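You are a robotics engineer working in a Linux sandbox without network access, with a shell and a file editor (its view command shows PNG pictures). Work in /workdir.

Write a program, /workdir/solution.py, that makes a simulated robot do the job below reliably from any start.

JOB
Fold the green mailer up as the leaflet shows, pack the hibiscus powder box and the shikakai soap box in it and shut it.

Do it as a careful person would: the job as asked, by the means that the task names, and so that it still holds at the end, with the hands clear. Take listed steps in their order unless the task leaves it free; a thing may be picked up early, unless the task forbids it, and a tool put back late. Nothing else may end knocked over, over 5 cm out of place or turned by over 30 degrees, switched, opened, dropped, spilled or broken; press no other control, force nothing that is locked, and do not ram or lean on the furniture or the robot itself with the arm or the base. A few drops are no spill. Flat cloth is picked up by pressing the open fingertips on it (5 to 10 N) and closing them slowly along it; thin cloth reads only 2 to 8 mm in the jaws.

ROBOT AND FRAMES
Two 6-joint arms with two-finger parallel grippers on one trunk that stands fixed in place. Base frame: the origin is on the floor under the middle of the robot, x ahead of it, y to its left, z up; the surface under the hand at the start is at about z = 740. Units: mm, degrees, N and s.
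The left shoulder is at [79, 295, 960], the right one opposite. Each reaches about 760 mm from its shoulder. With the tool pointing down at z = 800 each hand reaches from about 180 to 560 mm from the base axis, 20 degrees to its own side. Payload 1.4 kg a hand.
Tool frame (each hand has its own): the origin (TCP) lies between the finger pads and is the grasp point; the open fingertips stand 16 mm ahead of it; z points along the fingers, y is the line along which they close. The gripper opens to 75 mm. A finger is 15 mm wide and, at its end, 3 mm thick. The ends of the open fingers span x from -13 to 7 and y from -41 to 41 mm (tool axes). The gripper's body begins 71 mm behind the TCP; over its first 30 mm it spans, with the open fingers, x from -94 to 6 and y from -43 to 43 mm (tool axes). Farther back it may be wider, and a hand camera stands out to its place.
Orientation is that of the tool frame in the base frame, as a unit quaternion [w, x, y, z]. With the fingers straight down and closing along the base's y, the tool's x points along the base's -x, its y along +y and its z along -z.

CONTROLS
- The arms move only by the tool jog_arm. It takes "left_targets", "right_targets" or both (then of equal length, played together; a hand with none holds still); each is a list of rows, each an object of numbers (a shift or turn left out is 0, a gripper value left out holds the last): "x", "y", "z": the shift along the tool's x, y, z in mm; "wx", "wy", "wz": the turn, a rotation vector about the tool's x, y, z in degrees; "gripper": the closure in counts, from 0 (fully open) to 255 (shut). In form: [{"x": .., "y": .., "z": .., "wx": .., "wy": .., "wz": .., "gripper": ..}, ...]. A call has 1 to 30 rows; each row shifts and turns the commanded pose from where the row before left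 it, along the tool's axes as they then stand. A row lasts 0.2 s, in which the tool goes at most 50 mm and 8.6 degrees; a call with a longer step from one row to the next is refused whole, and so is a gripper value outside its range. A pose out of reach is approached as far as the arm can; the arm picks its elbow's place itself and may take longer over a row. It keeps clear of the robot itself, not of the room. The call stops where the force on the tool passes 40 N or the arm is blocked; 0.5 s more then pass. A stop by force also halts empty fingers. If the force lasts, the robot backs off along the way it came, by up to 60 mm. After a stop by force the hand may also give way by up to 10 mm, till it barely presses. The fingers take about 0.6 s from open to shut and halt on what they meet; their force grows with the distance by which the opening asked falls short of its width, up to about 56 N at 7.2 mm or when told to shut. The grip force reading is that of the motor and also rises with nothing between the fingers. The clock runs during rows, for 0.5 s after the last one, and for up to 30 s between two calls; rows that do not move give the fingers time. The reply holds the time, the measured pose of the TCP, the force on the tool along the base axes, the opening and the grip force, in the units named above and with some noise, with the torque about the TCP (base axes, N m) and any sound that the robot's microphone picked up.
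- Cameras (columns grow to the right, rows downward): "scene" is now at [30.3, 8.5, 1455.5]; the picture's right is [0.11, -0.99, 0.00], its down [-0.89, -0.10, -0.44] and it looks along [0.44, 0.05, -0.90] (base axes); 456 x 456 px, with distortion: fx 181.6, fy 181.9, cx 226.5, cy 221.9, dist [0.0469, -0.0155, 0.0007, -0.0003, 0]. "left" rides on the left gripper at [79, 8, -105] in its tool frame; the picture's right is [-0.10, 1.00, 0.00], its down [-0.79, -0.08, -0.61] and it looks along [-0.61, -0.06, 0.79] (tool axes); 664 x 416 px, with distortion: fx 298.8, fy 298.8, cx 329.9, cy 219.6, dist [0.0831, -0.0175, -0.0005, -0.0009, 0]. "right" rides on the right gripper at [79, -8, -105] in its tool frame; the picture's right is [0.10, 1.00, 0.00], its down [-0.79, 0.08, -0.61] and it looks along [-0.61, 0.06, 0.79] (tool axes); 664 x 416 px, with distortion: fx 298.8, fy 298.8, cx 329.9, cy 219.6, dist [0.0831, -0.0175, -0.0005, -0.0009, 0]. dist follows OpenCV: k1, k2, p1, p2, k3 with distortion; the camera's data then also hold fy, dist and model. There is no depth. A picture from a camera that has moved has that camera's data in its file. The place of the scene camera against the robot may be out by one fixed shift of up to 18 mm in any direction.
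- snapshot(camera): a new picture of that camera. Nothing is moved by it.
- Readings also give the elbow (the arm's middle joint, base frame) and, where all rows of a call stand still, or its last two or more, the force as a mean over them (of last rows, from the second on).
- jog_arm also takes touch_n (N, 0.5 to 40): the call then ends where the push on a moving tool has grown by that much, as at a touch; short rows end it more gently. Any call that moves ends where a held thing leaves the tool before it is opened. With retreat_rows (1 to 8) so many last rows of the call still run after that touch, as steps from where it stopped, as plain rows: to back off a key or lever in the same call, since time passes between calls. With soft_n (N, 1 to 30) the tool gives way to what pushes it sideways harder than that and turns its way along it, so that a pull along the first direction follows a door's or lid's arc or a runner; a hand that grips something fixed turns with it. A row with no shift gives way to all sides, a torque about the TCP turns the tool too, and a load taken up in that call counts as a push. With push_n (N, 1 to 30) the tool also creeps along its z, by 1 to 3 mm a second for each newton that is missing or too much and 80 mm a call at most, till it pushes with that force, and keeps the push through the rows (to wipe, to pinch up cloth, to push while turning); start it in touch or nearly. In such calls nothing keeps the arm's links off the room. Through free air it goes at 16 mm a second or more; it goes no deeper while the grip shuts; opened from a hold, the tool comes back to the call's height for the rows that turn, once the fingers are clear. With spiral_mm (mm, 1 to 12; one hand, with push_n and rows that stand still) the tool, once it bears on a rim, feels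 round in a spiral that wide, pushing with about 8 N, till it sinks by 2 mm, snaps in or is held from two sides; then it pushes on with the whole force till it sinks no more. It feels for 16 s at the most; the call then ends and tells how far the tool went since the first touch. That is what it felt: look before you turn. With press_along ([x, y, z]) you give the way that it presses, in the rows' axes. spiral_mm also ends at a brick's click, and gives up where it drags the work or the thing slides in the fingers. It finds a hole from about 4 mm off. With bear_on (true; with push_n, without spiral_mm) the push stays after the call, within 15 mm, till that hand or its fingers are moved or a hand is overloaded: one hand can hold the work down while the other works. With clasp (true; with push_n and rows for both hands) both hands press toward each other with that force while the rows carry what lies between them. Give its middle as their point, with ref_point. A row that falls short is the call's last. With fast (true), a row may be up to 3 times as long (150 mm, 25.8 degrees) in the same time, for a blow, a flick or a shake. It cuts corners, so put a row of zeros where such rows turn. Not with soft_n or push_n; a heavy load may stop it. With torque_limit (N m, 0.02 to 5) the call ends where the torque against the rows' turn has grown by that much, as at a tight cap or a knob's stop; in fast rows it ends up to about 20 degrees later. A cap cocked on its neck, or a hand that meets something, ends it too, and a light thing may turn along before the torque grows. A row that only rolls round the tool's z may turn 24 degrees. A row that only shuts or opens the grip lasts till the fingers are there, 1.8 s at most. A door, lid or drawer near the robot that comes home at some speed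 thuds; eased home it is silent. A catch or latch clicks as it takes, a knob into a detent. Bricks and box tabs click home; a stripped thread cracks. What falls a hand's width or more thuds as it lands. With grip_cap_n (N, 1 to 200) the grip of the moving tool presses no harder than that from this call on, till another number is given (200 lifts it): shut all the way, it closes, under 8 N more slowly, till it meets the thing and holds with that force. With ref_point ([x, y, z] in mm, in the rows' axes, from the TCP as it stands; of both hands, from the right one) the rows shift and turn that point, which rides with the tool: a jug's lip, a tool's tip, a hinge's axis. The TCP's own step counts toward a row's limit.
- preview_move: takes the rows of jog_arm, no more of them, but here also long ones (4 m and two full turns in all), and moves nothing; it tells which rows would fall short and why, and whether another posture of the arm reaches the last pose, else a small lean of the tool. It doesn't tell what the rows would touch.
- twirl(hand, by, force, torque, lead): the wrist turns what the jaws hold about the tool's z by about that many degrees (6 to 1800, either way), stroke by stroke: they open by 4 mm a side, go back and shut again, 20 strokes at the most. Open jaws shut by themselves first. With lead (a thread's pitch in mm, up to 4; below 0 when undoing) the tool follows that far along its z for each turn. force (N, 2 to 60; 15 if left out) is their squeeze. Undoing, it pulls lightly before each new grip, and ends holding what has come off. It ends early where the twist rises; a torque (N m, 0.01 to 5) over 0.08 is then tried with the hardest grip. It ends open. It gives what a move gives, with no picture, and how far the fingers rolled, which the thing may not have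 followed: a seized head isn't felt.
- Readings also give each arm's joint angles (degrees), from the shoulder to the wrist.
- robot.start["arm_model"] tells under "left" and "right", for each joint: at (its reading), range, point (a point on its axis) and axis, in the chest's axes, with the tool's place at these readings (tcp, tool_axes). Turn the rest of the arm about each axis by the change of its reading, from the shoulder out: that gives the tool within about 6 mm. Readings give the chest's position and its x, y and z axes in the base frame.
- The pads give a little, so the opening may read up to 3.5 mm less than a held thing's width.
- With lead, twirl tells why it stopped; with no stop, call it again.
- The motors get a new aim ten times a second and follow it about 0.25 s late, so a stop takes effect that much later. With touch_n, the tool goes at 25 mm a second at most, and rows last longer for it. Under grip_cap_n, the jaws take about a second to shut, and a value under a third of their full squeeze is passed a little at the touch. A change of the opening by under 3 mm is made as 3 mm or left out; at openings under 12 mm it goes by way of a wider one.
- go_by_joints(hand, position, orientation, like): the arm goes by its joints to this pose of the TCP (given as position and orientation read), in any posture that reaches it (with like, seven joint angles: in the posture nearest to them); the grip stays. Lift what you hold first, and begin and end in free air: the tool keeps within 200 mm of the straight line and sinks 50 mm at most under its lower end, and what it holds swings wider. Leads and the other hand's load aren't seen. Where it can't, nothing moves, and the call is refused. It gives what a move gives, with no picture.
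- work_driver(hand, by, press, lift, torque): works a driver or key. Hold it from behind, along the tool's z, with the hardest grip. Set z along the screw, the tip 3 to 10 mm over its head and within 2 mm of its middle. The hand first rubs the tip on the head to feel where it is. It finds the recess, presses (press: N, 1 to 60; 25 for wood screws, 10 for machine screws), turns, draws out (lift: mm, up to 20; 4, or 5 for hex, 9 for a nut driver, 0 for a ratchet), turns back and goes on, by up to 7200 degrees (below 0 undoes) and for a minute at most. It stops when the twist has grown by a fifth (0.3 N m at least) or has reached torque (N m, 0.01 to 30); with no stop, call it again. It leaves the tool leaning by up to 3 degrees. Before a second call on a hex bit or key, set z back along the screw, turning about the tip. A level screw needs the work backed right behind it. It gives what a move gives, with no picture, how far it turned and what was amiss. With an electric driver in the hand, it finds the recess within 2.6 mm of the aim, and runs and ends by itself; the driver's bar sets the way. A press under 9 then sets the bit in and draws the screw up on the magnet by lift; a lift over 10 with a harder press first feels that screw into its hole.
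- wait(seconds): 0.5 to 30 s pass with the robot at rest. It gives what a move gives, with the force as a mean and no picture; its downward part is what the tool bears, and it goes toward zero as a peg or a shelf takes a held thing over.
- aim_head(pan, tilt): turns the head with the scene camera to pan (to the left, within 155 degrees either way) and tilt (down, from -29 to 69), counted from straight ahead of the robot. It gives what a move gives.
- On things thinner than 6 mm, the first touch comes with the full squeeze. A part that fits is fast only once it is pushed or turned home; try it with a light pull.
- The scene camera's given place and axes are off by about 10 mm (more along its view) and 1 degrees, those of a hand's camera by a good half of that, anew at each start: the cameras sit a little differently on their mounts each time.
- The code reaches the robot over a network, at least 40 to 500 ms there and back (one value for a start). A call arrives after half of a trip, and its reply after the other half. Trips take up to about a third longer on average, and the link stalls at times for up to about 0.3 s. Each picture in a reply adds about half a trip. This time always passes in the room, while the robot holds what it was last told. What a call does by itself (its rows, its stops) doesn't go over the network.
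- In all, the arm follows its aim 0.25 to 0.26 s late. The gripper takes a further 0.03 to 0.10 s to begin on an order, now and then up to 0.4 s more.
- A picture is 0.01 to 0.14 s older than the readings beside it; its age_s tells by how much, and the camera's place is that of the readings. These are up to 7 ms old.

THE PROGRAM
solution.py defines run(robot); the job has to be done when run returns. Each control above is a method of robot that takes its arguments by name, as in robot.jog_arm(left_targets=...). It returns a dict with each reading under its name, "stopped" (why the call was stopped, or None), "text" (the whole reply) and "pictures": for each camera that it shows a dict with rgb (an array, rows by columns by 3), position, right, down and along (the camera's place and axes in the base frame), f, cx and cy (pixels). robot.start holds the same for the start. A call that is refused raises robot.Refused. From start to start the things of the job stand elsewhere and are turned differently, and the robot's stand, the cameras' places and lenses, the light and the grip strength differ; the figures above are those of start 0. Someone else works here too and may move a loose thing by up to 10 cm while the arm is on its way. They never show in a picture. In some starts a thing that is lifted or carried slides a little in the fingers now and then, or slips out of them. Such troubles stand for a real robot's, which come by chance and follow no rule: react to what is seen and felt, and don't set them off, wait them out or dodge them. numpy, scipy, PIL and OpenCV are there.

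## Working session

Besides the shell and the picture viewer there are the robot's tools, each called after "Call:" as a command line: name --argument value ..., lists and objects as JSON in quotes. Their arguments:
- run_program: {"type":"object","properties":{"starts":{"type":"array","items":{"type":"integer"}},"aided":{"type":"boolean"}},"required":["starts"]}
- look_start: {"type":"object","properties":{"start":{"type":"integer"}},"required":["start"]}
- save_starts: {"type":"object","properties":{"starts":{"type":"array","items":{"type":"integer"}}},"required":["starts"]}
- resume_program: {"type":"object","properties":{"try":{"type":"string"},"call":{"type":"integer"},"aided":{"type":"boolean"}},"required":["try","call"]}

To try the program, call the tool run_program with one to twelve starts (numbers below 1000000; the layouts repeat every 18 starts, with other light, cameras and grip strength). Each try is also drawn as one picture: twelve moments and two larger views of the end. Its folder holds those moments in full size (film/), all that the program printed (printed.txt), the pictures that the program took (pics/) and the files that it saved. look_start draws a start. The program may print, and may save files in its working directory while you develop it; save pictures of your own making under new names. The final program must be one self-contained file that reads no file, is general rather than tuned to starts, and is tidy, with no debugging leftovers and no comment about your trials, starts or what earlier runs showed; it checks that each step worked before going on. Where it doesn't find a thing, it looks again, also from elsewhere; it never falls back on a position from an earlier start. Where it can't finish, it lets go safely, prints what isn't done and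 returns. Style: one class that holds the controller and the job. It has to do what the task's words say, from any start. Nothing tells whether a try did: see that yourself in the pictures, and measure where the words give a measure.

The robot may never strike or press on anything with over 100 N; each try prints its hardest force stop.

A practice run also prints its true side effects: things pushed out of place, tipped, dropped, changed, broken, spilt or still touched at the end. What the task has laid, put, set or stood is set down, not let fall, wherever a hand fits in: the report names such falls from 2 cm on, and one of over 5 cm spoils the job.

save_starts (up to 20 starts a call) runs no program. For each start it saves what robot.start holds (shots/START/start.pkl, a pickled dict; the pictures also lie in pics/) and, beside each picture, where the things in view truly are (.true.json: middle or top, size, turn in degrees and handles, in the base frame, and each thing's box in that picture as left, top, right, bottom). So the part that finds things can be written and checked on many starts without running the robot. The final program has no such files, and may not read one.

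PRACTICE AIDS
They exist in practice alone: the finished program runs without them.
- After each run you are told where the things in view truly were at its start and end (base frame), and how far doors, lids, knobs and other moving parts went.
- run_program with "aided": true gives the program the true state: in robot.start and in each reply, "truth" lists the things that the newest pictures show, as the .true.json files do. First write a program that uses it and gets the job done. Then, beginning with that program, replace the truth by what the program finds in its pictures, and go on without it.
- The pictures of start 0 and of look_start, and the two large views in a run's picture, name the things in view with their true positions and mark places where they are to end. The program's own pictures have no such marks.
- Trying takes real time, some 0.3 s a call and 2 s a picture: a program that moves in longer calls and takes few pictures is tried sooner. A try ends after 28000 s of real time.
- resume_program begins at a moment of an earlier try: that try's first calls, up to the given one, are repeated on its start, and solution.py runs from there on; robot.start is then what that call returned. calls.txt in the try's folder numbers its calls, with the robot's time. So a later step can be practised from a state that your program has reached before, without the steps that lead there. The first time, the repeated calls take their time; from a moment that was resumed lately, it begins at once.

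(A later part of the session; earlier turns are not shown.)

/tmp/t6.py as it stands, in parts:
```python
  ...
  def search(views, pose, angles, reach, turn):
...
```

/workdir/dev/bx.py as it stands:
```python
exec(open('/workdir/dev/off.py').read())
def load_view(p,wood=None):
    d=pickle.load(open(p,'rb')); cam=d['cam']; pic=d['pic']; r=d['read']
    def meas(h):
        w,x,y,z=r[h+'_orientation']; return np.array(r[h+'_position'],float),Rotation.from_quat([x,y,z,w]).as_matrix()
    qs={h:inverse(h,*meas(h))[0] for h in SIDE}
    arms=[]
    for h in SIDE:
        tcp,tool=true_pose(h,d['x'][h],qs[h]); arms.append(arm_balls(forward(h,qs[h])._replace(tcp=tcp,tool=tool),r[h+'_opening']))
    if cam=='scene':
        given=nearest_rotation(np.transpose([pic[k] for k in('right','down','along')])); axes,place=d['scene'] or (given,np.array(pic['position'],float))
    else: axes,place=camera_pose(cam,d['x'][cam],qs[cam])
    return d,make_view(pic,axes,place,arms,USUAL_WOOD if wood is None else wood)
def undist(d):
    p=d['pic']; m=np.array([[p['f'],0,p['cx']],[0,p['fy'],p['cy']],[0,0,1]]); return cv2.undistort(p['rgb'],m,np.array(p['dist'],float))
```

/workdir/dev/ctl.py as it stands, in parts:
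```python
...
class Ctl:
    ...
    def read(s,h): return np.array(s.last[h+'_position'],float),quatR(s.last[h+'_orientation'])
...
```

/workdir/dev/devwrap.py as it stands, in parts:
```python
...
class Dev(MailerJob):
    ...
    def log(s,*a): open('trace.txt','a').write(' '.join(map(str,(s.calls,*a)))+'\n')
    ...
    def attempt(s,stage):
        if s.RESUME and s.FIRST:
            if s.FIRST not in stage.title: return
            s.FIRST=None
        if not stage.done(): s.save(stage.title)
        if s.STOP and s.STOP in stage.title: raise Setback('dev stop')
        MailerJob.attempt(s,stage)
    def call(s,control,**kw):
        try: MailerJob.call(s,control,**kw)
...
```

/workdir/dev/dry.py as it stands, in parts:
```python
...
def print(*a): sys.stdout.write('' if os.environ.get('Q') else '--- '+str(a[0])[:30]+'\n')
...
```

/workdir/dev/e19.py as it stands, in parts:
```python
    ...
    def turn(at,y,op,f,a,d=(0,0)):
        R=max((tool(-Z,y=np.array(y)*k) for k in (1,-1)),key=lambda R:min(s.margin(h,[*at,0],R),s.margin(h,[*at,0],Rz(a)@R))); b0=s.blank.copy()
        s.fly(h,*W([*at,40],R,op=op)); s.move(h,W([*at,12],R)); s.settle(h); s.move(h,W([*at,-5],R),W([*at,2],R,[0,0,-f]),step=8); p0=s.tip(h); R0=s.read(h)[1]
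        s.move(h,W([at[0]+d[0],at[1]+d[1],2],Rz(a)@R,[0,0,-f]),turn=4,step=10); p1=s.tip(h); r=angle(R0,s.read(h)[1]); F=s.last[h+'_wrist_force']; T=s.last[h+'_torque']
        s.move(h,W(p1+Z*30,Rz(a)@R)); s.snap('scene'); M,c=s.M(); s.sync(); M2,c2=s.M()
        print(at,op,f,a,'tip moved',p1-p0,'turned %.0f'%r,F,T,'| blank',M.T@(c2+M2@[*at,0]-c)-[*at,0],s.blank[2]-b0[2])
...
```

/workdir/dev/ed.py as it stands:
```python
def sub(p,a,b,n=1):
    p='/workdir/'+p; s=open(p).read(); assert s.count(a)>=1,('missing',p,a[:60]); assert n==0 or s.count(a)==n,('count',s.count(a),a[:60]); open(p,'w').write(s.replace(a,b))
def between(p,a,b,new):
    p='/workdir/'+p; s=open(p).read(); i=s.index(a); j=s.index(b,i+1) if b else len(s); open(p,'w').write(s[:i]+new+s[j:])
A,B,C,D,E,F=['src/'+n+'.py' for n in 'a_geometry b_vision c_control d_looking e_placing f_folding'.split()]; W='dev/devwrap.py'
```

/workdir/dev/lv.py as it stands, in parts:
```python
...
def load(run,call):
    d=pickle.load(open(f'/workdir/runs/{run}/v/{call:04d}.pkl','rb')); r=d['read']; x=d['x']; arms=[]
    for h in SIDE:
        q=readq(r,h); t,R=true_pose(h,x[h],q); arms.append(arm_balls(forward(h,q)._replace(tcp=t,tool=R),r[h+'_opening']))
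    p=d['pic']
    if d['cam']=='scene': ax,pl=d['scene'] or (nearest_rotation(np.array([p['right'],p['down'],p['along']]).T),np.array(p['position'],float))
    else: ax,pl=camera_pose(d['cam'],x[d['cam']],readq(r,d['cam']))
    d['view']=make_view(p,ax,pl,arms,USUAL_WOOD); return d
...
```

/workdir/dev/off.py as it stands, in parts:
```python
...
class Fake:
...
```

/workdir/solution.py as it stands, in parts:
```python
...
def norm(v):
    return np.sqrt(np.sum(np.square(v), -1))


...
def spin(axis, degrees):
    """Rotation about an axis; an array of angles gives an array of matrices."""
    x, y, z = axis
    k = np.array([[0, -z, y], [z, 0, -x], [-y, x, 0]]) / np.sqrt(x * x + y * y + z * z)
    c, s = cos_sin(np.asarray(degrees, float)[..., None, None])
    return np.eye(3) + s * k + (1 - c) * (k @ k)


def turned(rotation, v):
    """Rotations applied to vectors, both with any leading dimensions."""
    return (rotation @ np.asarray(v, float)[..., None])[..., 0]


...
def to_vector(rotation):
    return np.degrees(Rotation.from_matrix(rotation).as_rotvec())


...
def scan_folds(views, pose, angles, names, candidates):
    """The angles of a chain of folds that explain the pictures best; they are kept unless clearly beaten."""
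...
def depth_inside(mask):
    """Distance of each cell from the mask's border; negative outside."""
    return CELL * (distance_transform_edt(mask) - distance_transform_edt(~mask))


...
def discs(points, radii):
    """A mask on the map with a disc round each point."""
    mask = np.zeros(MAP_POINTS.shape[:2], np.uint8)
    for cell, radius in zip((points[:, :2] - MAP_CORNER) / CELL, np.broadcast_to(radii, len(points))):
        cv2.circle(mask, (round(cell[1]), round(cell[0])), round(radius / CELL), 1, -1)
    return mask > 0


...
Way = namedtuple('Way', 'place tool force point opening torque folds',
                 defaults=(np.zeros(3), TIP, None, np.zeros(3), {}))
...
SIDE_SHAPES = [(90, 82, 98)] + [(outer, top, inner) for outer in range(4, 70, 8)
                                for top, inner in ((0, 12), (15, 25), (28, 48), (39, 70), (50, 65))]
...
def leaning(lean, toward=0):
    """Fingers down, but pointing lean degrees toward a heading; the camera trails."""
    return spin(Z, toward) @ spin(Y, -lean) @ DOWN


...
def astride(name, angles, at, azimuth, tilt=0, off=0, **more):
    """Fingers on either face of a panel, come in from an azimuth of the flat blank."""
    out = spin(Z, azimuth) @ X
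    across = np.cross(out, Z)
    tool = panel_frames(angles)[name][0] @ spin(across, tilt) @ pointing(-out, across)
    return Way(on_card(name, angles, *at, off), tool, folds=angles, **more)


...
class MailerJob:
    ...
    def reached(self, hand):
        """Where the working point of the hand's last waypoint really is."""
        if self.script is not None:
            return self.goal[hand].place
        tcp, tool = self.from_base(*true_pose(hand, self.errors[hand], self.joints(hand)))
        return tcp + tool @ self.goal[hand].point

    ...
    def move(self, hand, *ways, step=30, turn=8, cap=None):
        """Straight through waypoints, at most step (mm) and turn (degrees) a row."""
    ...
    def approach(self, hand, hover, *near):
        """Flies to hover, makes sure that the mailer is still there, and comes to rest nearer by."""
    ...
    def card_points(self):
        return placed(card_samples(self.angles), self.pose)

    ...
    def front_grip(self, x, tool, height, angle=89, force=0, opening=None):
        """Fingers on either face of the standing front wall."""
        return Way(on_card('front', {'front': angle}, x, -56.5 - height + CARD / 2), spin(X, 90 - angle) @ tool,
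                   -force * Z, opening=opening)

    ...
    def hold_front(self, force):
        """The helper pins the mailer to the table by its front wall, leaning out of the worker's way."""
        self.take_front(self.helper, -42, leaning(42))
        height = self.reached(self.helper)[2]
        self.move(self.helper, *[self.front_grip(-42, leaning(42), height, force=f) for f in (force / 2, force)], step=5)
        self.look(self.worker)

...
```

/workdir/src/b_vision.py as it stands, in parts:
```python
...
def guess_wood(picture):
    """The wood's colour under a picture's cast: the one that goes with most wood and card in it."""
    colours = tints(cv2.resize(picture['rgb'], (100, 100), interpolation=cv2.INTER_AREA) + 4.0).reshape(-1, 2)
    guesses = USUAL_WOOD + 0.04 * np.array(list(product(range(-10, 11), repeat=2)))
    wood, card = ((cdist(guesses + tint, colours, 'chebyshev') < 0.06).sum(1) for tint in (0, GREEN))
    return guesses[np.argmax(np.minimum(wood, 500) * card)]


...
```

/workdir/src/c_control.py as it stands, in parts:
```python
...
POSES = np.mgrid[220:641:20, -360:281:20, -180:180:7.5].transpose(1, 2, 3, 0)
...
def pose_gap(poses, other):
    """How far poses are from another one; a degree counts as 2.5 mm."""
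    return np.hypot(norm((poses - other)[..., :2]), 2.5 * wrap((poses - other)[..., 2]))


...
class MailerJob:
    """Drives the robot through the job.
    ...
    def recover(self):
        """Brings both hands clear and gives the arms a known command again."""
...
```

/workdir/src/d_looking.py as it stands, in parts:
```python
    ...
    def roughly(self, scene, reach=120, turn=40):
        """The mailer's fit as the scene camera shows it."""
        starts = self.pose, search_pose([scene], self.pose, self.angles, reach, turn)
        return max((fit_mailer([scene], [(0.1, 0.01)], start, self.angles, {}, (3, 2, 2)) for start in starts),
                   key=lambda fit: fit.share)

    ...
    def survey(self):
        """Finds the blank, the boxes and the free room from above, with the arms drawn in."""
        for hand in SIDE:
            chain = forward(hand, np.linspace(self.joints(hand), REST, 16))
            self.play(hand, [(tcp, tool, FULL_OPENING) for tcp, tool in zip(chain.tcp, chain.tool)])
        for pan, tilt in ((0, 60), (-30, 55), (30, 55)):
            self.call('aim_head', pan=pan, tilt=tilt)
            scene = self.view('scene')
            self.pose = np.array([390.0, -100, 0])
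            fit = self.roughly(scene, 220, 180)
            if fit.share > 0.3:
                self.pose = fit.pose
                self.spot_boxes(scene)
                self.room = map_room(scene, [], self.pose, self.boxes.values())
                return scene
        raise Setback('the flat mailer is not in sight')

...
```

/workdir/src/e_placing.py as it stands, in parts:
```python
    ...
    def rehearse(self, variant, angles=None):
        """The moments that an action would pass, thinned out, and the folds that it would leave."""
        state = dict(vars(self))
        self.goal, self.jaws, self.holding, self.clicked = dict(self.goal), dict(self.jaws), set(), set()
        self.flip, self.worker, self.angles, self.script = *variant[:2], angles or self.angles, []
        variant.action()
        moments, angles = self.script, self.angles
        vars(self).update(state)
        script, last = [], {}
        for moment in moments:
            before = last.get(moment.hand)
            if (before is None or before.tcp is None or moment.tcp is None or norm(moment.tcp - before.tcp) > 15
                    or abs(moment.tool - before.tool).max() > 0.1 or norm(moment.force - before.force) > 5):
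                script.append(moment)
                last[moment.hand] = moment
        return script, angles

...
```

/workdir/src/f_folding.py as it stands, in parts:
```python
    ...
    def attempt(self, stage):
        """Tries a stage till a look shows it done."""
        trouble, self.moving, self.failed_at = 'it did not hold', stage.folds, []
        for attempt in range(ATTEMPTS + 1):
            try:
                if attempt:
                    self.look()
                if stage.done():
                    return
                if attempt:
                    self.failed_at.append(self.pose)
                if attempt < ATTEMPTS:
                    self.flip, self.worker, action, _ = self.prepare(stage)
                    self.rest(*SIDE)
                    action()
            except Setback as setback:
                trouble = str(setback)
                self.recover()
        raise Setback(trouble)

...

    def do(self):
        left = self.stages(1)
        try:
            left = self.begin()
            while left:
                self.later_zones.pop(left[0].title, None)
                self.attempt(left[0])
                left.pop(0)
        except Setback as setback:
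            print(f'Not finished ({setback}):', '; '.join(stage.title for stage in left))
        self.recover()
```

```bash
cd /workdir; for f in runs/1[01][0-9]_start*/trace.txt runs/09[0-9]_start*/trace.txt; do awk -v r=$(basename $(dirname $f)) '/^[0-9]+ > /{last=$3" "$4} /^[0-9]+ [lr] n/{p2=p1;p1=$1" "$4" "$5" "$7} /SETBACK.*(held thing|slipped|box is not in the jaws)/ && last ~ /pick|put/ {s=$0; sub(/^[0-9]+ SETBACK /,"",s); print r, $1, last, substr(s,1,30), "|", p1; w=1} /^[0-9]+ BOX/ && w {print "      ", $0; w=0}' $f; done
```

```text
103_start120 53 pick right the shikakai soap box is not i | 53 g-192,145,11 e1,-2,-2 op0.0/0
       131 BOX shik 581,73,52 true 590,79,749,53,0
103_start216 601 pick left stopped in row 4 (left hand):  | 600 g-398,-127,11 e-1,1,2 op47.5/15
       616 BOX shik 455,334,80 true 458,339,749,81,0
107_start302 520 pick left the hibiscus powder box is not | 520 g-223,175,11 e1,2,-1 op0.0/0
       533 BOX hibi 722,233,162 true 725,229,749,-18,0
107_start304 736 pick left the hibiscus powder box is not | 736 g-273,141,11 e-0,3,-1 op0.0/0
       763 BOX hibi 535,73,140 true 541,75,749,-40,0
107_start306 569 pick left the hibiscus powder box is not | 569 g-408,-32,11 e-0,-0,-2 op0.0/0
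       581 BOX hibi 423,332,161 true 422,332,749,160,0
110_start307 573 pick left stopped in row 4 (left hand):  | 572 g-259,175,60 e-1,-6,-13 op47.9/15
       587 BOX shik 532,269,125 true 523,269,749,-55,0
110_start314 618 put right stopped in row 4 (right hand): | 617 g-297,114,60 e5,-4,-12 op51.1/16
       632 BOX hibi 496,115,13 true 486,116,749,13,0
110_start318 629 pick right stopped in row 4 (right hand): | 628 g-216,101,11 e-2,2,6 op50.7/15
111_start322 722 pick left stopped in row 1 (left hand):  | 721 g-234,164,60 e0,-4,-12 op51.8/0
       737 BOX hibi 616,102,138 true 626,104,749,-41,0
090_start62 311 pick left the shikakai soap box is not i | 311 g-327,168,11 e1,1,-1 op0.0/0
       322 BOX shik 510,138,40 true 503,142,749,41,0
090_start77 86 pick right stopped in row 4 (right hand): | 85 g95,-189,11 e1,1,-1 op47.8/15
       100 BOX shik 423,29,22 true 425,26,749,-158,0
090_start77 397 put right stopped in row 3 (right hand): | 396 g264,-120,60 e-7,-0,-16 op47.8/17
       408 BOX shik 659,-85,17 true 666,-85,749,-163,0
090_start79 395 put left stopped in row 9 (left hand):  | 394 g-353,177,60 e-1,-4,-9 op48.0/16
       410 BOX shik 613,143,10 true 600,142,749,10,0
091_start70 678 put left stopped in row 1 (left hand):  | 677 g-347,53,35 e2,-0,2 op47.9/0
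       691 BOX shik 518,213,61 true 524,217,749,61,0
091_start80 227 pick left stopped in row 4 (left hand):  | 226 g-290,-85,11 e-1,1,-0 op51.0/16
       238 BOX hibi 614,102,-8 true 607,105,749,-8,0
092_start49 268 put left stopped in row 4 (left hand):  | 267 g-213,98,60 e-1,-5,-10 op51.0/16
       282 BOX hibi 515,208,6 true 511,206,749,5,0
097_start117 557 pick right the hibiscus powder box is not | 557 g-241,-37,11 e-0,-0,-2 op0.2/0
       583 BOX hibi 495,176,39 true 502,173,749,-141,0
097_start121 391 pick left stopped in row 4 (left hand):  | 390 g-342,-116,11 e-1,2,0 op47.7/16
       402 BOX shik 372,255,1 true 369,252,749,-179,0
097_start123 67 put right stopped in row 1 (right hand): | 66 g-252,87,60 e5,-3,-13 op48.2/0
       78 BOX hibi 555,-28,85 true 559,-38,749,85,0
097_start123 88 pick right the hibiscus powder box is not | 88 g-243,86,11 e-1,-1,-2 op0.2/0
       99 BOX hibi 596,-95,88 true 597,-103,749,87,0
097_start30 51 pick right the shikakai soap box is not i | 51 g-187,146,11 e-1,-2,-2 op0.0/39
       62 BOX shik 602,47,55 true 610,50,749,54,0
```

```bash
cd /workdir; cat > /tmp/t4.py <<'E'
exec(open('/workdir/dev/bx.py').read())
import os
seen=set()
for run in sorted(glob.glob('/workdir/runs/11[01]_start*')+glob.glob('/workdir/runs/10[37]_start*')):
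    f=sorted(glob.glob(run+'/v/*.pkl'))[0]
    d=pickle.load(open(f,'rb'))
    d,v=load_view(f,guess_wood(d['pic']))
    j=MailerJob(Fake()); out=[]
    for centre,reach in (([390.,-100,0],220),(POSES.mean((0,1,2)),320)):
        j.pose=np.array(centre); t=time.time(); fit=j.roughly(v,reach,180); out.append((fit.pose,round(fit.share,2),round(time.time()-t,1)))
    print(os.path.basename(run),int(run.split('start')[1])%18,'gap %.1f'%pose_gap(out[0][0],out[1][0]),out[0][1:],out[1][1:],'true gap %.0f'%pose_gap(out[1][0],d['tpose']) if d['tpose'] is not None else '',flush=True)
E
python3 /tmp/t4.py | sed 's/np.float64//g'; python3 -m pyflakes --version; python3 -m pycodestyle --version
```

```text
103_start120 12 gap 7.8 (0.59, 1.4) (0.68, 2.7) true gap 29
103_start124 16 gap 0.7 (0.6, 1.5) (0.59, 4.0) true gap 16
103_start216 0 gap 0.5 (0.92, 1.7) (0.92, 3.4) true gap 21
103_start248 14 gap 0.0 (0.92, 1.7) (0.92, 2.6) true gap 16
103_start249 15 gap 0.2 (0.72, 1.2) (0.72, 2.6) true gap 22
103_start251 17 gap 0.2 (0.94, 1.3) (0.94, 2.2) true gap 10
103_start256 4 gap 0.0 (0.73, 1.1) (0.73, 2.2) true gap 23
103_start262 10 gap 0.1 (0.94, 1.1) (0.94, 2.9) true gap 10
103_start269 17 gap 0.2 (0.94, 1.8) (0.94, 3.9) true gap 26
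103_start271 1 gap 0.1 (0.5, 1.5) (0.5, 3.3) true gap 20
103_start277 7 gap 0.2 (0.72, 1.5) (0.72, 2.9) true gap 19
103_start278 8 gap 0.1 (0.73, 1.5) (0.73, 2.7) true gap 20
107_start251 17 gap 0.2 (0.94, 1.2) (0.94, 2.4) true gap 10
107_start300 12 gap 0.1 (0.91, 1.2) (0.91, 2.6) true gap 15
107_start301 13 gap 17.5 (0.48, 1.5) (0.53, 3.2) true gap 6
107_start302 14 gap 0.1 (0.95, 1.8) (0.94, 2.8) true gap 23
107_start303 15 gap 18.1 (0.4, 1.5) (0.36, 3.6) true gap 12
107_start304 16 gap 0.2 (0.59, 2.1) (0.6, 3.4) true gap 10
107_start305 17 gap 0.1 (0.7, 1.3) (0.7, 2.1) true gap 25
107_start306 0 gap 0.3 (0.93, 1.1) (0.93, 2.3) true gap 17
107_start307 1 gap 0.5 (0.6, 1.6) (0.6, 2.9) true gap 10
107_start308 2 gap 0.2 (0.87, 1.5) (0.87, 2.7) true gap 6
107_start309 3 gap 1.2 (0.75, 1.3) (0.8, 2.6) true gap 7
107_start310 4 gap 0.0 (0.71, 1.6) (0.71, 2.6) true gap 15
110_start307 1 gap 0.0 (0.58, 1.2) (0.58, 2.2) true gap 10
110_start308 2 gap 0.1 (0.87, 1.4) (0.87, 2.8) true gap 6
110_start309 3 gap 0.7 (0.73, 1.6) (0.78, 2.9) true gap 7
110_start311 5 gap 0.1 (0.81, 1.4) (0.81, 2.7) true gap 11
110_start312 6 gap 0.3 (0.76, 1.8) (0.74, 3.1) true gap 18
110_start313 7 gap 0.1 (0.52, 1.4) (0.53, 2.7) true gap 26
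110_start314 8 gap 0.3 (0.71, 1.2) (0.71, 2.4) true gap 15
110_start315 9 gap 0.0 (0.93, 1.5) (0.93, 3.0) true gap 24
110_start316 10 gap 0.0 (0.93, 1.5) (0.93, 2.9) true gap 18
110_start317 11 gap 0.0 (0.85, 1.7) (0.85, 3.8) true gap 11
110_start318 12 gap 0.1 (0.91, 1.9) (0.91, 3.0) true gap 18
110_start319 13 gap 3.4 (0.88, 1.4) (0.92, 2.4) true gap 14
111_start308 2 gap 0.1 (0.87, 1.2) (0.87, 2.4) true gap 6
111_start318 12 gap 0.0 (0.91, 1.3) (0.91, 3.0) true gap 18
111_start320 14 gap 0.1 (0.94, 1.7) (0.94, 3.0) true gap 22
111_start321 15 gap 4.6 (0.49, 1.4) (0.43, 2.8) true gap 14
111_start322 16 gap 0.1 (0.45, 1.6) (0.45, 2.6) true gap 40
111_start323 17 gap 0.2 (0.92, 1.2) (0.92, 2.3) true gap 22
111_start324 0 gap 0.1 (0.95, 1.2) (0.95, 2.2) true gap 8
111_start325 1 gap 0.0 (0.93, 1.1) (0.93, 2.3) true gap 13
111_start326 2 gap 0.1 (0.89, 1.2) (0.89, 2.5) true gap 4
111_start327 3 gap 0.1 (0.86, 1.2) (0.85, 3.3) true gap 14
111_start328 4 gap 0.3 (0.74, 2.0) (0.74, 3.2) true gap 18
111_start329 5 gap 0.2 (0.81, 1.6) (0.8, 3.2) true gap 6
python3.13: No module named pyflakes
python3.13: No module named pycodestyle
```

```bash
cd /workdir; cat > /tmp/e3.py <<'E'
exec(open('/workdir/dev/ed.py').read())
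sub(D,'''            self.pose = np.array([390.0, -100, 0])
            fit = self.roughly(scene, 220, 180)
            if fit.share > 0.3:''','''            self.pose = POSES.mean((0, 1, 2))
            fit = self.roughly(scene, np.ptp(POSES[..., 1]) / 2, 180)
            if fit.share > 0.22:''')
sub(D,'"""Finds the blank, the boxes and the free room from above, with the arms drawn in."""','"""Searches all that the arms reach for the blank, the boxes and free room, with the arms drawn in."""')
sub(E,'''        variant.action()
        moments, angles = self.script, self.angles
        vars(self).update(state)
''','''        try:
            variant.action()
            moments, angles = self.script, self.angles
        finally:
            vars(self).update(state)
''')
sub(F,'''        except Setback as setback:
            print(f'Not finished ({setback}):', '; '.join(stage.title for stage in left))
        self.recover()''','''        except Exception as trouble:
            print(f'Not finished ({trouble}):', '; '.join(stage.title for stage in left))
        if self.room is not None:
            self.recover()''')
sub(F,"    def do(self):\n",'    def do(self):\n        """Goes through the stages; whatever stops it, the hands let go and what is left is told."""\n')
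sub(W,"        MailerJob.attempt(s,stage)\n","        try: MailerJob.attempt(s,stage)\n        except Setback: raise\n        except Exception: s.log(traceback.format_exc()); raise\n")
E
python3 /tmp/e3.py; cat src/[a-g]_*.py > /tmp/final.py; cat > /tmp/lint.py <<'E'
import ast,re,sys,collections
src=open('/tmp/final.py').read(); t=ast.parse(src)
defs=set()
for n in ast.walk(t):
    if isinstance(n,(ast.FunctionDef,ast.ClassDef)): defs.add(n.name)
    if isinstance(n,(ast.Import,ast.ImportFrom)): defs|={a.asname or a.name for a in n.names}
for n in t.body:
    if isinstance(n,ast.Assign):
        for x in ast.walk(n.targets[0]):
            if isinstance(x,ast.Name): defs.add(x.id)
print('unused:',[d for d in defs if len(re.findall(r'\b'+d+r'\b',src))<2])
for f in ast.walk(t):
    if isinstance(f,ast.FunctionDef):
        st={x.id for x in ast.walk(f) if isinstance(x,ast.Name) and isinstance(x.ctx,ast.Store)}|{a.arg for a in f.args.args}
        ld={x.id for x in ast.walk(f) if isinstance(x,ast.Name) and isinstance(x.ctx,ast.Load)}
        u=st-ld-{'_','self'}
        if u: print('unused local',f.name,u)
attrs=collections.Counter(re.findall(r'self\.(\w+)',src)); print([a for a,c in attrs.items() if c<2 and 'def '+a not in src])
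L=src.splitlines(); print(len(L),'lines; longest',sorted(map(len,L))[-8:],'over 120:',sum(len(l)>120 for l in L))
print([l for l in L if re.search(r'print\(|open\(|pickle|truth|TODO|\btrial|\bruns?\b',l)])
E
python3 /tmp/lint.py; awk 'length>120{print FILENAME":"FNR": "$0}' src/*.py
```

```text
unused: ['run', '__init__']
[]
2547 lines; longest [121, 121, 122, 122, 125, 125, 125, 129] over 120: 9
['    """Marks what an arm hides: its parts are the hulls of runs of its balls."""', "            print(f'Not finished ({trouble}):', '; '.join(stage.title for stage in left))", 'def run(robot):']
src/c_control.py:387:                 if i == len(fine) - 1 or norm(tcp - last[0]) > 40 * pace or norm(to_vector(last[1].T @ tool)) > 6.3 * pace + 0.4:
src/d_looking.py:96:                 angles = scan_folds(fit.views, fit.pose, angles, ['outer' + side, 'top' + side, 'inner' + side], SIDE_SHAPES)
src/d_looking.py:198:             chosen.append(q[np.argmax(apart * np.minimum(share, 0.6)**2 * (1 + on_card * (10 if taken else i % 2 * 3)))])
src/e_placing.py:112:         return depth_inside(cv2.morphologyEx(np.uint8(discs(points[low], radii[low])), cv2.MORPH_CLOSE, np.ones((9, 9))) > 0)
src/e_placing.py:120:             seen = turned(spin(Z, turn), self.boxes[name] - poses * [1, 1, 0]) + sample * [1, 1, 0] + turn[..., None] * Z
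src/e_placing.py:437:         in_the_way = np.maximum(depth_inside(discs(np.concatenate([self.card_points(), *others]), 22)), -self.room.things)
src/f_folding.py:63:             self.approach(hand, Way(clear + 25 * (out + Z), tool, point=point, opening=30), Way(clear, tool, point=point))
src/f_folding.py:106:             return way._replace(tool=astride('wingR', {'back': min(back, 78 + 0.4 * back), 'wingR': wing}, at, azimuth).tool)
src/f_folding.py:155:         self.move(self.helper, *[self.front_grip(-42, leaning(42), height, force=f) for f in (force / 2, force)], step=5)
```

```bash
cd /workdir; cat > /tmp/e4.py <<'E'
exec(open('/workdir/dev/ed.py').read())
sub(C,'''                if i == len(fine) - 1 or norm(tcp - last[0]) > 40 * pace or norm(to_vector(last[1].T @ tool)) > 6.3 * pace + 0.4:
''','''                shift, turn = norm(tcp - last[0]), norm(to_vector(last[1].T @ tool))
                if i == len(fine) - 1 or shift > 40 * pace or turn > 6.3 * pace + 0.4:
''')
sub(D,'''                angles = scan_folds(fit.views, fit.pose, angles, ['outer' + side, 'top' + side, 'inner' + side], SIDE_SHAPES)
''','''                names = [wall + side for wall in ('outer', 'top', 'inner')]
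                angles = scan_folds(fit.views, fit.pose, angles, names, SIDE_SHAPES)
''')
sub(D,'''            chosen.append(q[np.argmax(apart * np.minimum(share, 0.6)**2 * (1 + on_card * (10 if taken else i % 2 * 3)))])
''','''            tips_in_sight = 1 + on_card * (10 if taken else i % 2 * 3)
            chosen.append(q[np.argmax(apart * np.minimum(share, 0.6)**2 * tips_in_sight)])
''')
sub(E,'''        return depth_inside(cv2.morphologyEx(np.uint8(discs(points[low], radii[low])), cv2.MORPH_CLOSE, np.ones((9, 9))) > 0)
''','''        swept = np.uint8(discs(points[low], radii[low]))
        return depth_inside(cv2.morphologyEx(swept, cv2.MORPH_CLOSE, np.ones((9, 9))) > 0)
''')
sub(E,'''            seen = turned(spin(Z, turn), self.boxes[name] - poses * [1, 1, 0]) + sample * [1, 1, 0] + turn[..., None] * Z
''','''            seen = turned(spin(Z, turn), self.boxes[name] - poses * [1, 1, 0])
            seen += sample * [1, 1, 0] + turn[..., None] * Z
''')
sub(E,'''        in_the_way = np.maximum(depth_inside(discs(np.concatenate([self.card_points(), *others]), 22)), -self.room.things)
''','''        taken = discs(np.concatenate([self.card_points(), *others]), 22)
        in_the_way = np.maximum(depth_inside(taken), -self.room.things)
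''')
sub(F,'''            self.approach(hand, Way(clear + 25 * (out + Z), tool, point=point, opening=30), Way(clear, tool, point=point))
''','''            self.approach(hand, Way(clear + 25 * (out + Z), tool, point=point, opening=30),
                          Way(clear, tool, point=point))
''')
sub(F,'''            return way._replace(tool=astride('wingR', {'back': min(back, 78 + 0.4 * back), 'wingR': wing}, at, azimuth).tool)
''','''            lagging = astride('wingR', {'back': min(back, 78 + 0.4 * back), 'wingR': wing}, at, azimuth)
            return way._replace(tool=lagging.tool)
''')
sub(F,'''        height = self.reached(self.helper)[2]
        self.move(self.helper, *[self.front_grip(-42, leaning(42), height, force=f) for f in (force / 2, force)], step=5)
''','''        pressing = partial(self.front_grip, -42, leaning(42), self.reached(self.helper)[2])
        self.move(self.helper, pressing(force=force / 2), pressing(force=force), step=5)
''')
E
python3 /tmp/e4.py; cat src/[a-g]_*.py > /tmp/final.py; python3 /tmp/lint.py; python3 dev/pl.py runs/111_start318/state_40.pkl 2>&1 | tail -14; cp /tmp/final.py solution.py; tail -32 solution.py
```

```text
unused: ['__init__', 'run']
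[]
2555 lines; longest [119, 119, 119, 119, 119, 119, 120, 120] over 120: 0
['    """Marks what an arm hides: its parts are the hulls of runs of its balls."""', "            print(f'Not finished ({trouble}):', '; '.join(stage.title for stage in left))", 'def run(robot):']
put shik r 580,80,20; pull; pull; pull; pull; pull; pull; pull; pull; pull; pull; pull; pull; pull; pull; pull; pull; pull; 
  front wall is  341,-39,4 lee 5 in -11; carry 340,-160,-22; 
  lid is not lif 334,-157,-23 lee 14 in -25; put shik l 580,180,20; carry 340,-120,-98; carry 340,-100,-105; 
  back wall is n 336,-95,-105 lee 13 in -25; carry 440,60,-90; 
  right ears are 438,63,-89 lee 14 in -16; carry 400,-140,-105; 
  left ears are  401,-134,-105 lee 14 in -62; carry 420,60,-90; 
  right side is  422,63,-91 lee 14 in -45; carry 400,-140,-90; 
  left side is n 399,-139,-89 lee 7 in -95; 
  hibiscus powde 399,-139,-89 lee 10 in -159; pull; put hibi r 440,-360,-20; 
  shikakai soap  399,-139,-89 lee 10 in -201; 84s
                    self.rest(*SIDE)
                    action()
            except Setback as setback:
                trouble = str(setback)
                self.recover()
        raise Setback(trouble)

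    def begin(self):
        """Gets to know the place, and gives the stages as they suit it."""
        self.survey()
        self.calibrate()
        stages = self.stages(min((1, -1), key=self.swing_cost))
        self.foresee(stages)
        return stages

    def do(self):
        """Goes through the stages; whatever stops it, the hands let go and what is left is told."""
        left = self.stages(1)
        try:
            left = self.begin()
            while left:
                self.later_zones.pop(left[0].title, None)
                self.attempt(left[0])
                left.pop(0)
        except Exception as trouble:
            print(f'Not finished ({trouble}):', '; '.join(stage.title for stage in left))
        if self.room is not None:
            self.recover()


def run(robot):
    MailerJob(robot).do()
```

Call:
run_program --starts '[1014,1015,1016,1017,1018,1019,1020,1021,1022,1023,1024,1025]' --aided false

```text
start 1014: the program ran to its end; ended at 2076 s after 906 calls; force stops 1, the hardest at 40 N; side effects: none; picture: runs/112_start1014/film.png
truly, at the start (base frame, mm): green mailer middle [432.0, -152.0, 741.0], turned 119.0 degrees; hibiscus powder box middle [472.0, 302.0, 749.0], turned 44.0 degrees; green mailer inside top [429.0, -154.0, 743.0], turned 119.0 degrees; shikakai soap box middle [348.0, 223.0, 749.0], turned -91.0 degrees; green mailer right back ear middle [301.0, -94.0, 741.0], turned to 0.0 degrees (shut 90.0, open 0.0); green mailer right outer wall middle [372.0, -43.0, 741.0], turned to -0.0 degrees (shut 90.0, open 0.0); green mailer right wall top middle [355.0, -12.0, 741.0], turned to 0.0 degrees (shut 90.0, open 0.0); green mailer back wall middle [355.0, -195.0, 741.0], turned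 to -0.0 degrees (shut 90.0, open 0.0); green mailer right inner wall middle [338.0, 18.0, 741.0], turned to 0.0 degrees (shut 90.0, open 0.0); green mailer right lid wing middle [229.0, -145.0, 741.0], turned to 0.0 degrees (shut 90.0, open 0.0); green mailer lid middle [280.0, -237.0, 741.0], turned to -0.0 degrees (shut 90.0, open 0.0); green mailer right front ear middle [453.0, -10.0, 741.0], turned to -0.0 degrees (shut 90.0, open 0.0); green mailer front wall middle [509.0, -110.0, 741.0], turned to 0.0 degrees (shut 90.0, open 0.0); green mailer tuck flap middle [207.0, -277.0, 741.0], turned to -0.0 degrees (shut 90.0, open 0.0); green mailer left back ear middle [412.0, -295.0, 741.0], turned to 0.0 degrees (shut 90.0, open 0.0); green mailer left lid wing middle [331.0, -329.0, 741.0], turned to 0.0 degrees (shut 90.0, open 0.0)
truly, at the end (base frame, mm): green mailer left wall top middle [457.0, 100.0, 805.0], turned to 81.1 degrees (shut 90.0, open 0.0); green mailer left outer wall middle [456.0, 103.0, 773.0], turned to 89.6 degrees (shut 90.0, open 0.0); green mailer left inner wall middle [458.0, 96.0, 775.0], turned to 98.2 degrees (shut 90.0, open 0.0); green mailer left lid wing middle [461.0, 92.0, 779.0], turned to 92.1 degrees (shut 90.0, open 0.0); green mailer right wall top middle [517.0, -70.0, 805.0], turned to 78.6 degrees (shut 90.0, open 0.0); green mailer front wall middle [433.0, -4.0, 773.0], turned to 89.2 degrees (shut 90.0, open 0.0); green mailer tuck flap middle [436.0, -3.0, 772.0], turned to 88.4 degrees (shut 90.0, open 0.0); green mailer lid middle [487.0, 15.0, 802.0], turned to 91.2 degrees (shut 90.0, open 0.0); green mailer right outer wall middle [518.0, -74.0, 773.0], turned to 89.7 degrees (shut 90.0, open 0.0);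 green mailer right lid wing middle [514.0, -62.0, 779.0], turned to 92.4 degrees (shut 90.0, open 0.0); green mailer right inner wall middle [515.0, -67.0, 775.0], turned to 100.6 degrees (shut 90.0, open 0.0); folded uniform shorts middle [378.0, -617.0, 763.0], turned -90.0 degrees
truly, parts that move: green mailer right back ear turns from 90 (shut) to 0 (open) degrees: 0 at the start, -16.8 to 140.1 on the way, 89.5 at the end; green mailer right outer wall turns from 90 (shut) to 0 (open) degrees: -0 at the start, -0.3 to 90.5 on the way, 89.7 at the end; green mailer right wall top turns from 90 (shut) to 0 (open) degrees: 0 at the start, -2.1 to 90 on the way, 78.6 at the end; green mailer back wall turns from 90 (shut) to 0 (open) degrees: -0 at the start, -0.1 to 91.2 on the way, 91.2 at the end; green mailer right inner wall turns from 90 (shut) to 0 (open) degrees: 0 at the start, 0 to 111.6 on the way, 100.6 at the end; green mailer right lid wing turns from 90 (shut) to 0 (open) degrees: 0 at the start, 0 to 155.1 on the way, 92.4 at the end; green mailer lid turns from 90 (shut) to 0 (open) degrees: -0 at the start, -1.6 to 91.2 on the way, 91.2 at the end; green mailer right front ear turns from 90 (shut) to 0 (open) degrees: -0 at the start, -22 to 163.1 on the way, 89.5 at the end

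start 1015: the program ran to its end; ended at 2417 s after 1137 calls; force stops 1, the hardest at 40 N; side effects: none; picture: runs/112_start1015/film.png
truly, at the start (base frame, mm): green mailer middle [287.0, -96.0, 741.0], turned -145.0 degrees; hibiscus powder box middle [584.0, -135.0, 749.0], turned 93.0 degrees; green mailer inside top [289.0, -99.0, 743.0], turned -145.0 degrees; shikakai soap box middle [493.0, 98.0, 749.0], turned -2.0 degrees; green mailer back wall middle [337.0, -168.0, 741.0], turned to -0.0 degrees (shut 90.0, open 0.0); green mailer right back ear middle [243.0, -233.0, 741.0], turned to 0.0 degrees (shut 90.0, open 0.0); green mailer right outer wall middle [184.0, -168.0, 741.0], turned to -0.0 degrees (shut 90.0, open 0.0); green mailer lid middle [387.0, -239.0, 741.0], turned to -0.0 degrees (shut 90.0, open 0.0); green mailer right lid wing middle [301.0, -299.0, 741.0], turned to 0.0 degrees (shut 90.0, open 0.0); green mailer front wall middle [236.0, -24.0, 741.0], turned to 0.0 degrees (shut 90.0, open 0.0); green mailer left back ear middle [431.0, -101.0, 741.0], turned to 0.0 degrees (shut 90.0, open 0.0); green mailer left outer wall middle [389.0, -24.0, 741.0], turned to -0.0 degrees (shut 90.0, open 0.0); green mailer left lid wing middle [473.0, -178.0, 741.0], turned to 0.0 degrees (shut 90.0, open 0.0); green mailer tuck flap middle [435.0, -306.0, 741.0], turned to -0.0 degrees (shut 90.0, open 0.0); green mailer left wall top middle [417.0, -4.0, 741.0], turned to 0.0 degrees (shut 90.0, open 0.0); green mailer left front ear middle [331.0, 41.0, 741.0], turned to -0.0 degrees (shut 90.0, open 0.0)
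truly, at the end (base frame, mm): green mailer left wall top middle [460.0, 127.0, 805.0], turned to 80.4 degrees (shut 90.0, open 0.0); green mailer left front ear middle [430.0, 137.0, 772.0], turned to 89.5 degrees (shut 90.0, open 0.0); green mailer right wall top middle [405.0, -44.0, 805.0], turned to 80.7 degrees (shut 90.0, open 0.0); green mailer front wall middle [378.0, 59.0, 773.0], turned to 89.3 degrees (shut 90.0, open 0.0); green mailer tuck flap middle [381.0, 58.0, 772.0], turned to 88.3 degrees (shut 90.0, open 0.0); green mailer left lid wing middle [458.0, 118.0, 779.0], turned to 93.5 degrees (shut 90.0, open 0.0); green mailer left outer wall middle [461.0, 130.0, 773.0], turned to 89.6 degrees (shut 90.0, open 0.0); green mailer left inner wall middle [459.0, 124.0, 775.0], turned to 98.9 degrees (shut 90.0, open 0.0); green mailer right outer wall middle [404.0, -48.0, 773.0], turned to 89.6 degrees (shut 90.0, open 0.0); green mailer lid middle [433.0, 41.0, 802.0], turned to 91.3 degrees (shut 90.0, open 0.0); green mailer right inner wall middle [406.0, -41.0, 775.0], turned to 98.6 degrees (shut 90.0, open 0.0); green mailer right lid wing middle [408.0, -36.0, 779.0], turned to 92.1 degrees (shut 90.0, open 0.0); mailer leaflet middle [598.0, -427.0, 873.0], turned -134.0 degrees; green mailer back wall middle [486.0, 24.0, 773.0], turned to 91.1 degrees (shut 90.0, open 0.0); uniform shorts middle [122.0, -619.0, 767.0], its own corners (two of the hem, then the upper outer ends) [[149.0, -641.0, 746.0], [159.0, -648.0, 753.0], [91.0, -671.0, 745.0], [43.0, -564.0, 747.0]], the middle of its top edge [8.0, -647.0, 749.0], 34% lying open
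truly, parts that move: green mailer back wall turns from 90 (shut) to 0 (open) degrees: -0 at the start, -0.1 to 92.4 on the way, 91.1 at the end; green mailer right back ear turns from 90 (shut) to 0 (open) degrees: 0 at the start, -18.3 to 148.4 on the way, 89.5 at the end; green mailer right outer wall turns from 90 (shut) to 0 (open) degrees: -0 at the start, -0.1 to 90.5 on the way, 89.6 at the end; green mailer lid turns from 90 (shut) to 0 (open) degrees: -0 at the start, -1.5 to 91.3 on the way, 91.3 at the end; green mailer right lid wing turns from 90 (shut) to 0 (open) degrees: 0 at the start, 0 to 154.3 on the way, 92.1 at the end; green mailer front wall turns from 90 (shut) to 0 (open) degrees: 0 at the start, 0 to 147.3 on the way, 89.3 at the end; green mailer left back ear turns from 90 (shut) to 0 (open) degrees: 0 at the start, -18.3 to 146.5 on the way, 89.5 at the end; green mailer left outer wall turns from 90 (shut) to 0 (open) degrees: -0 at the start, -0.4 to 90.4 on the way, 89.6 at the end

start 1016: the program ran to its end; ended at 2284 s after 903 calls; force stops 0; side effects: none; picture: runs/112_start1016/film.png
truly, at the start (base frame, mm): green mailer middle [321.0, -131.0, 741.0], turned -169.0 degrees; hibiscus powder box middle [611.0, 100.0, 749.0], turned -8.0 degrees; green mailer inside top [321.0, -135.0, 743.0], turned -169.0 degrees; shikakai soap box middle [449.0, 91.0, 749.0], turned -59.0 degrees; green mailer back wall middle [337.0, -218.0, 741.0], turned to -0.0 degrees (shut 90.0, open 0.0); green mailer front wall middle [304.0, -45.0, 741.0], turned to 0.0 degrees (shut 90.0, open 0.0); green mailer right outer wall middle [198.0, -155.0, 741.0], turned to -0.0 degrees (shut 90.0, open 0.0);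 green mailer right back ear middle [224.0, -238.0, 741.0], turned to 0.0 degrees (shut 90.0, open 0.0); green mailer right front ear middle [191.0, -68.0, 741.0], turned to -0.0 degrees (shut 90.0, open 0.0); green mailer left outer wall middle [443.0, -107.0, 741.0], turned to -0.0 degrees (shut 90.0, open 0.0); green mailer left back ear middle [450.0, -194.0, 741.0], turned to 0.0 degrees (shut 90.0, open 0.0); green mailer left front ear middle [417.0, -24.0, 741.0], turned to -0.0 degrees (shut 90.0, open 0.0); green mailer lid middle [354.0, -302.0, 741.0], turned to -0.0 degrees (shut 90.0, open 0.0); green mailer left wall top middle [477.0, -100.0, 741.0], turned to 0.0 degrees (shut 90.0, open 0.0); green mailer right lid wing middle [251.0, -323.0, 741.0], turned to 0.0 degrees (shut 90.0, open 0.0); green mailer left lid wing middle [457.0, -282.0, 741.0], turned to 0.0 degrees (shut 90.0, open 0.0)
truly, at the end (base frame, mm): green mailer left wall top middle [401.0, 61.0, 805.0], turned to 81.8 degrees (shut 90.0, open 0.0); green mailer right wall top middle [459.0, -110.0, 805.0], turned to 79.8 degrees (shut 90.0, open 0.0); green mailer left outer wall middle [400.0, 64.0, 773.0], turned to 89.6 degrees (shut 90.0, open 0.0); green mailer front wall middle [377.0, -43.0, 773.0], turned to 89.3 degrees (shut 90.0, open 0.0); green mailer left inner wall middle [403.0, 57.0, 774.0], turned to 97.5 degrees (shut 90.0, open 0.0); green mailer right lid wing middle [458.0, -102.0, 779.0], turned to 90.8 degrees (shut 90.0, open 0.0); green mailer right outer wall middle [461.0, -113.0, 773.0], turned to 89.6 degrees (shut 90.0, open 0.0); green mailer left lid wing middle [405.0, 52.0, 779.0], turned to 91.9 degrees (shut 90.0, open 0.0); green mailer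 tuck flap middle [379.0, -42.0, 772.0], turned to 88.4 degrees (shut 90.0, open 0.0); green mailer right inner wall middle [458.0, -107.0, 775.0], turned to 99.4 degrees (shut 90.0, open 0.0); green mailer lid middle [431.0, -25.0, 802.0], turned to 91.2 degrees (shut 90.0, open 0.0); mailer leaflet middle [540.0, -481.0, 873.0], turned -131.0 degrees; uniform shorts middle [122.0, -619.0, 767.0], its own corners (two of the hem, then the upper outer ends) [[149.0, -641.0, 746.0], [159.0, -648.0, 753.0], [91.0, -671.0, 745.0], [43.0, -564.0, 747.0]], the middle of its top edge [8.0, -647.0, 749.0], 34% lying open
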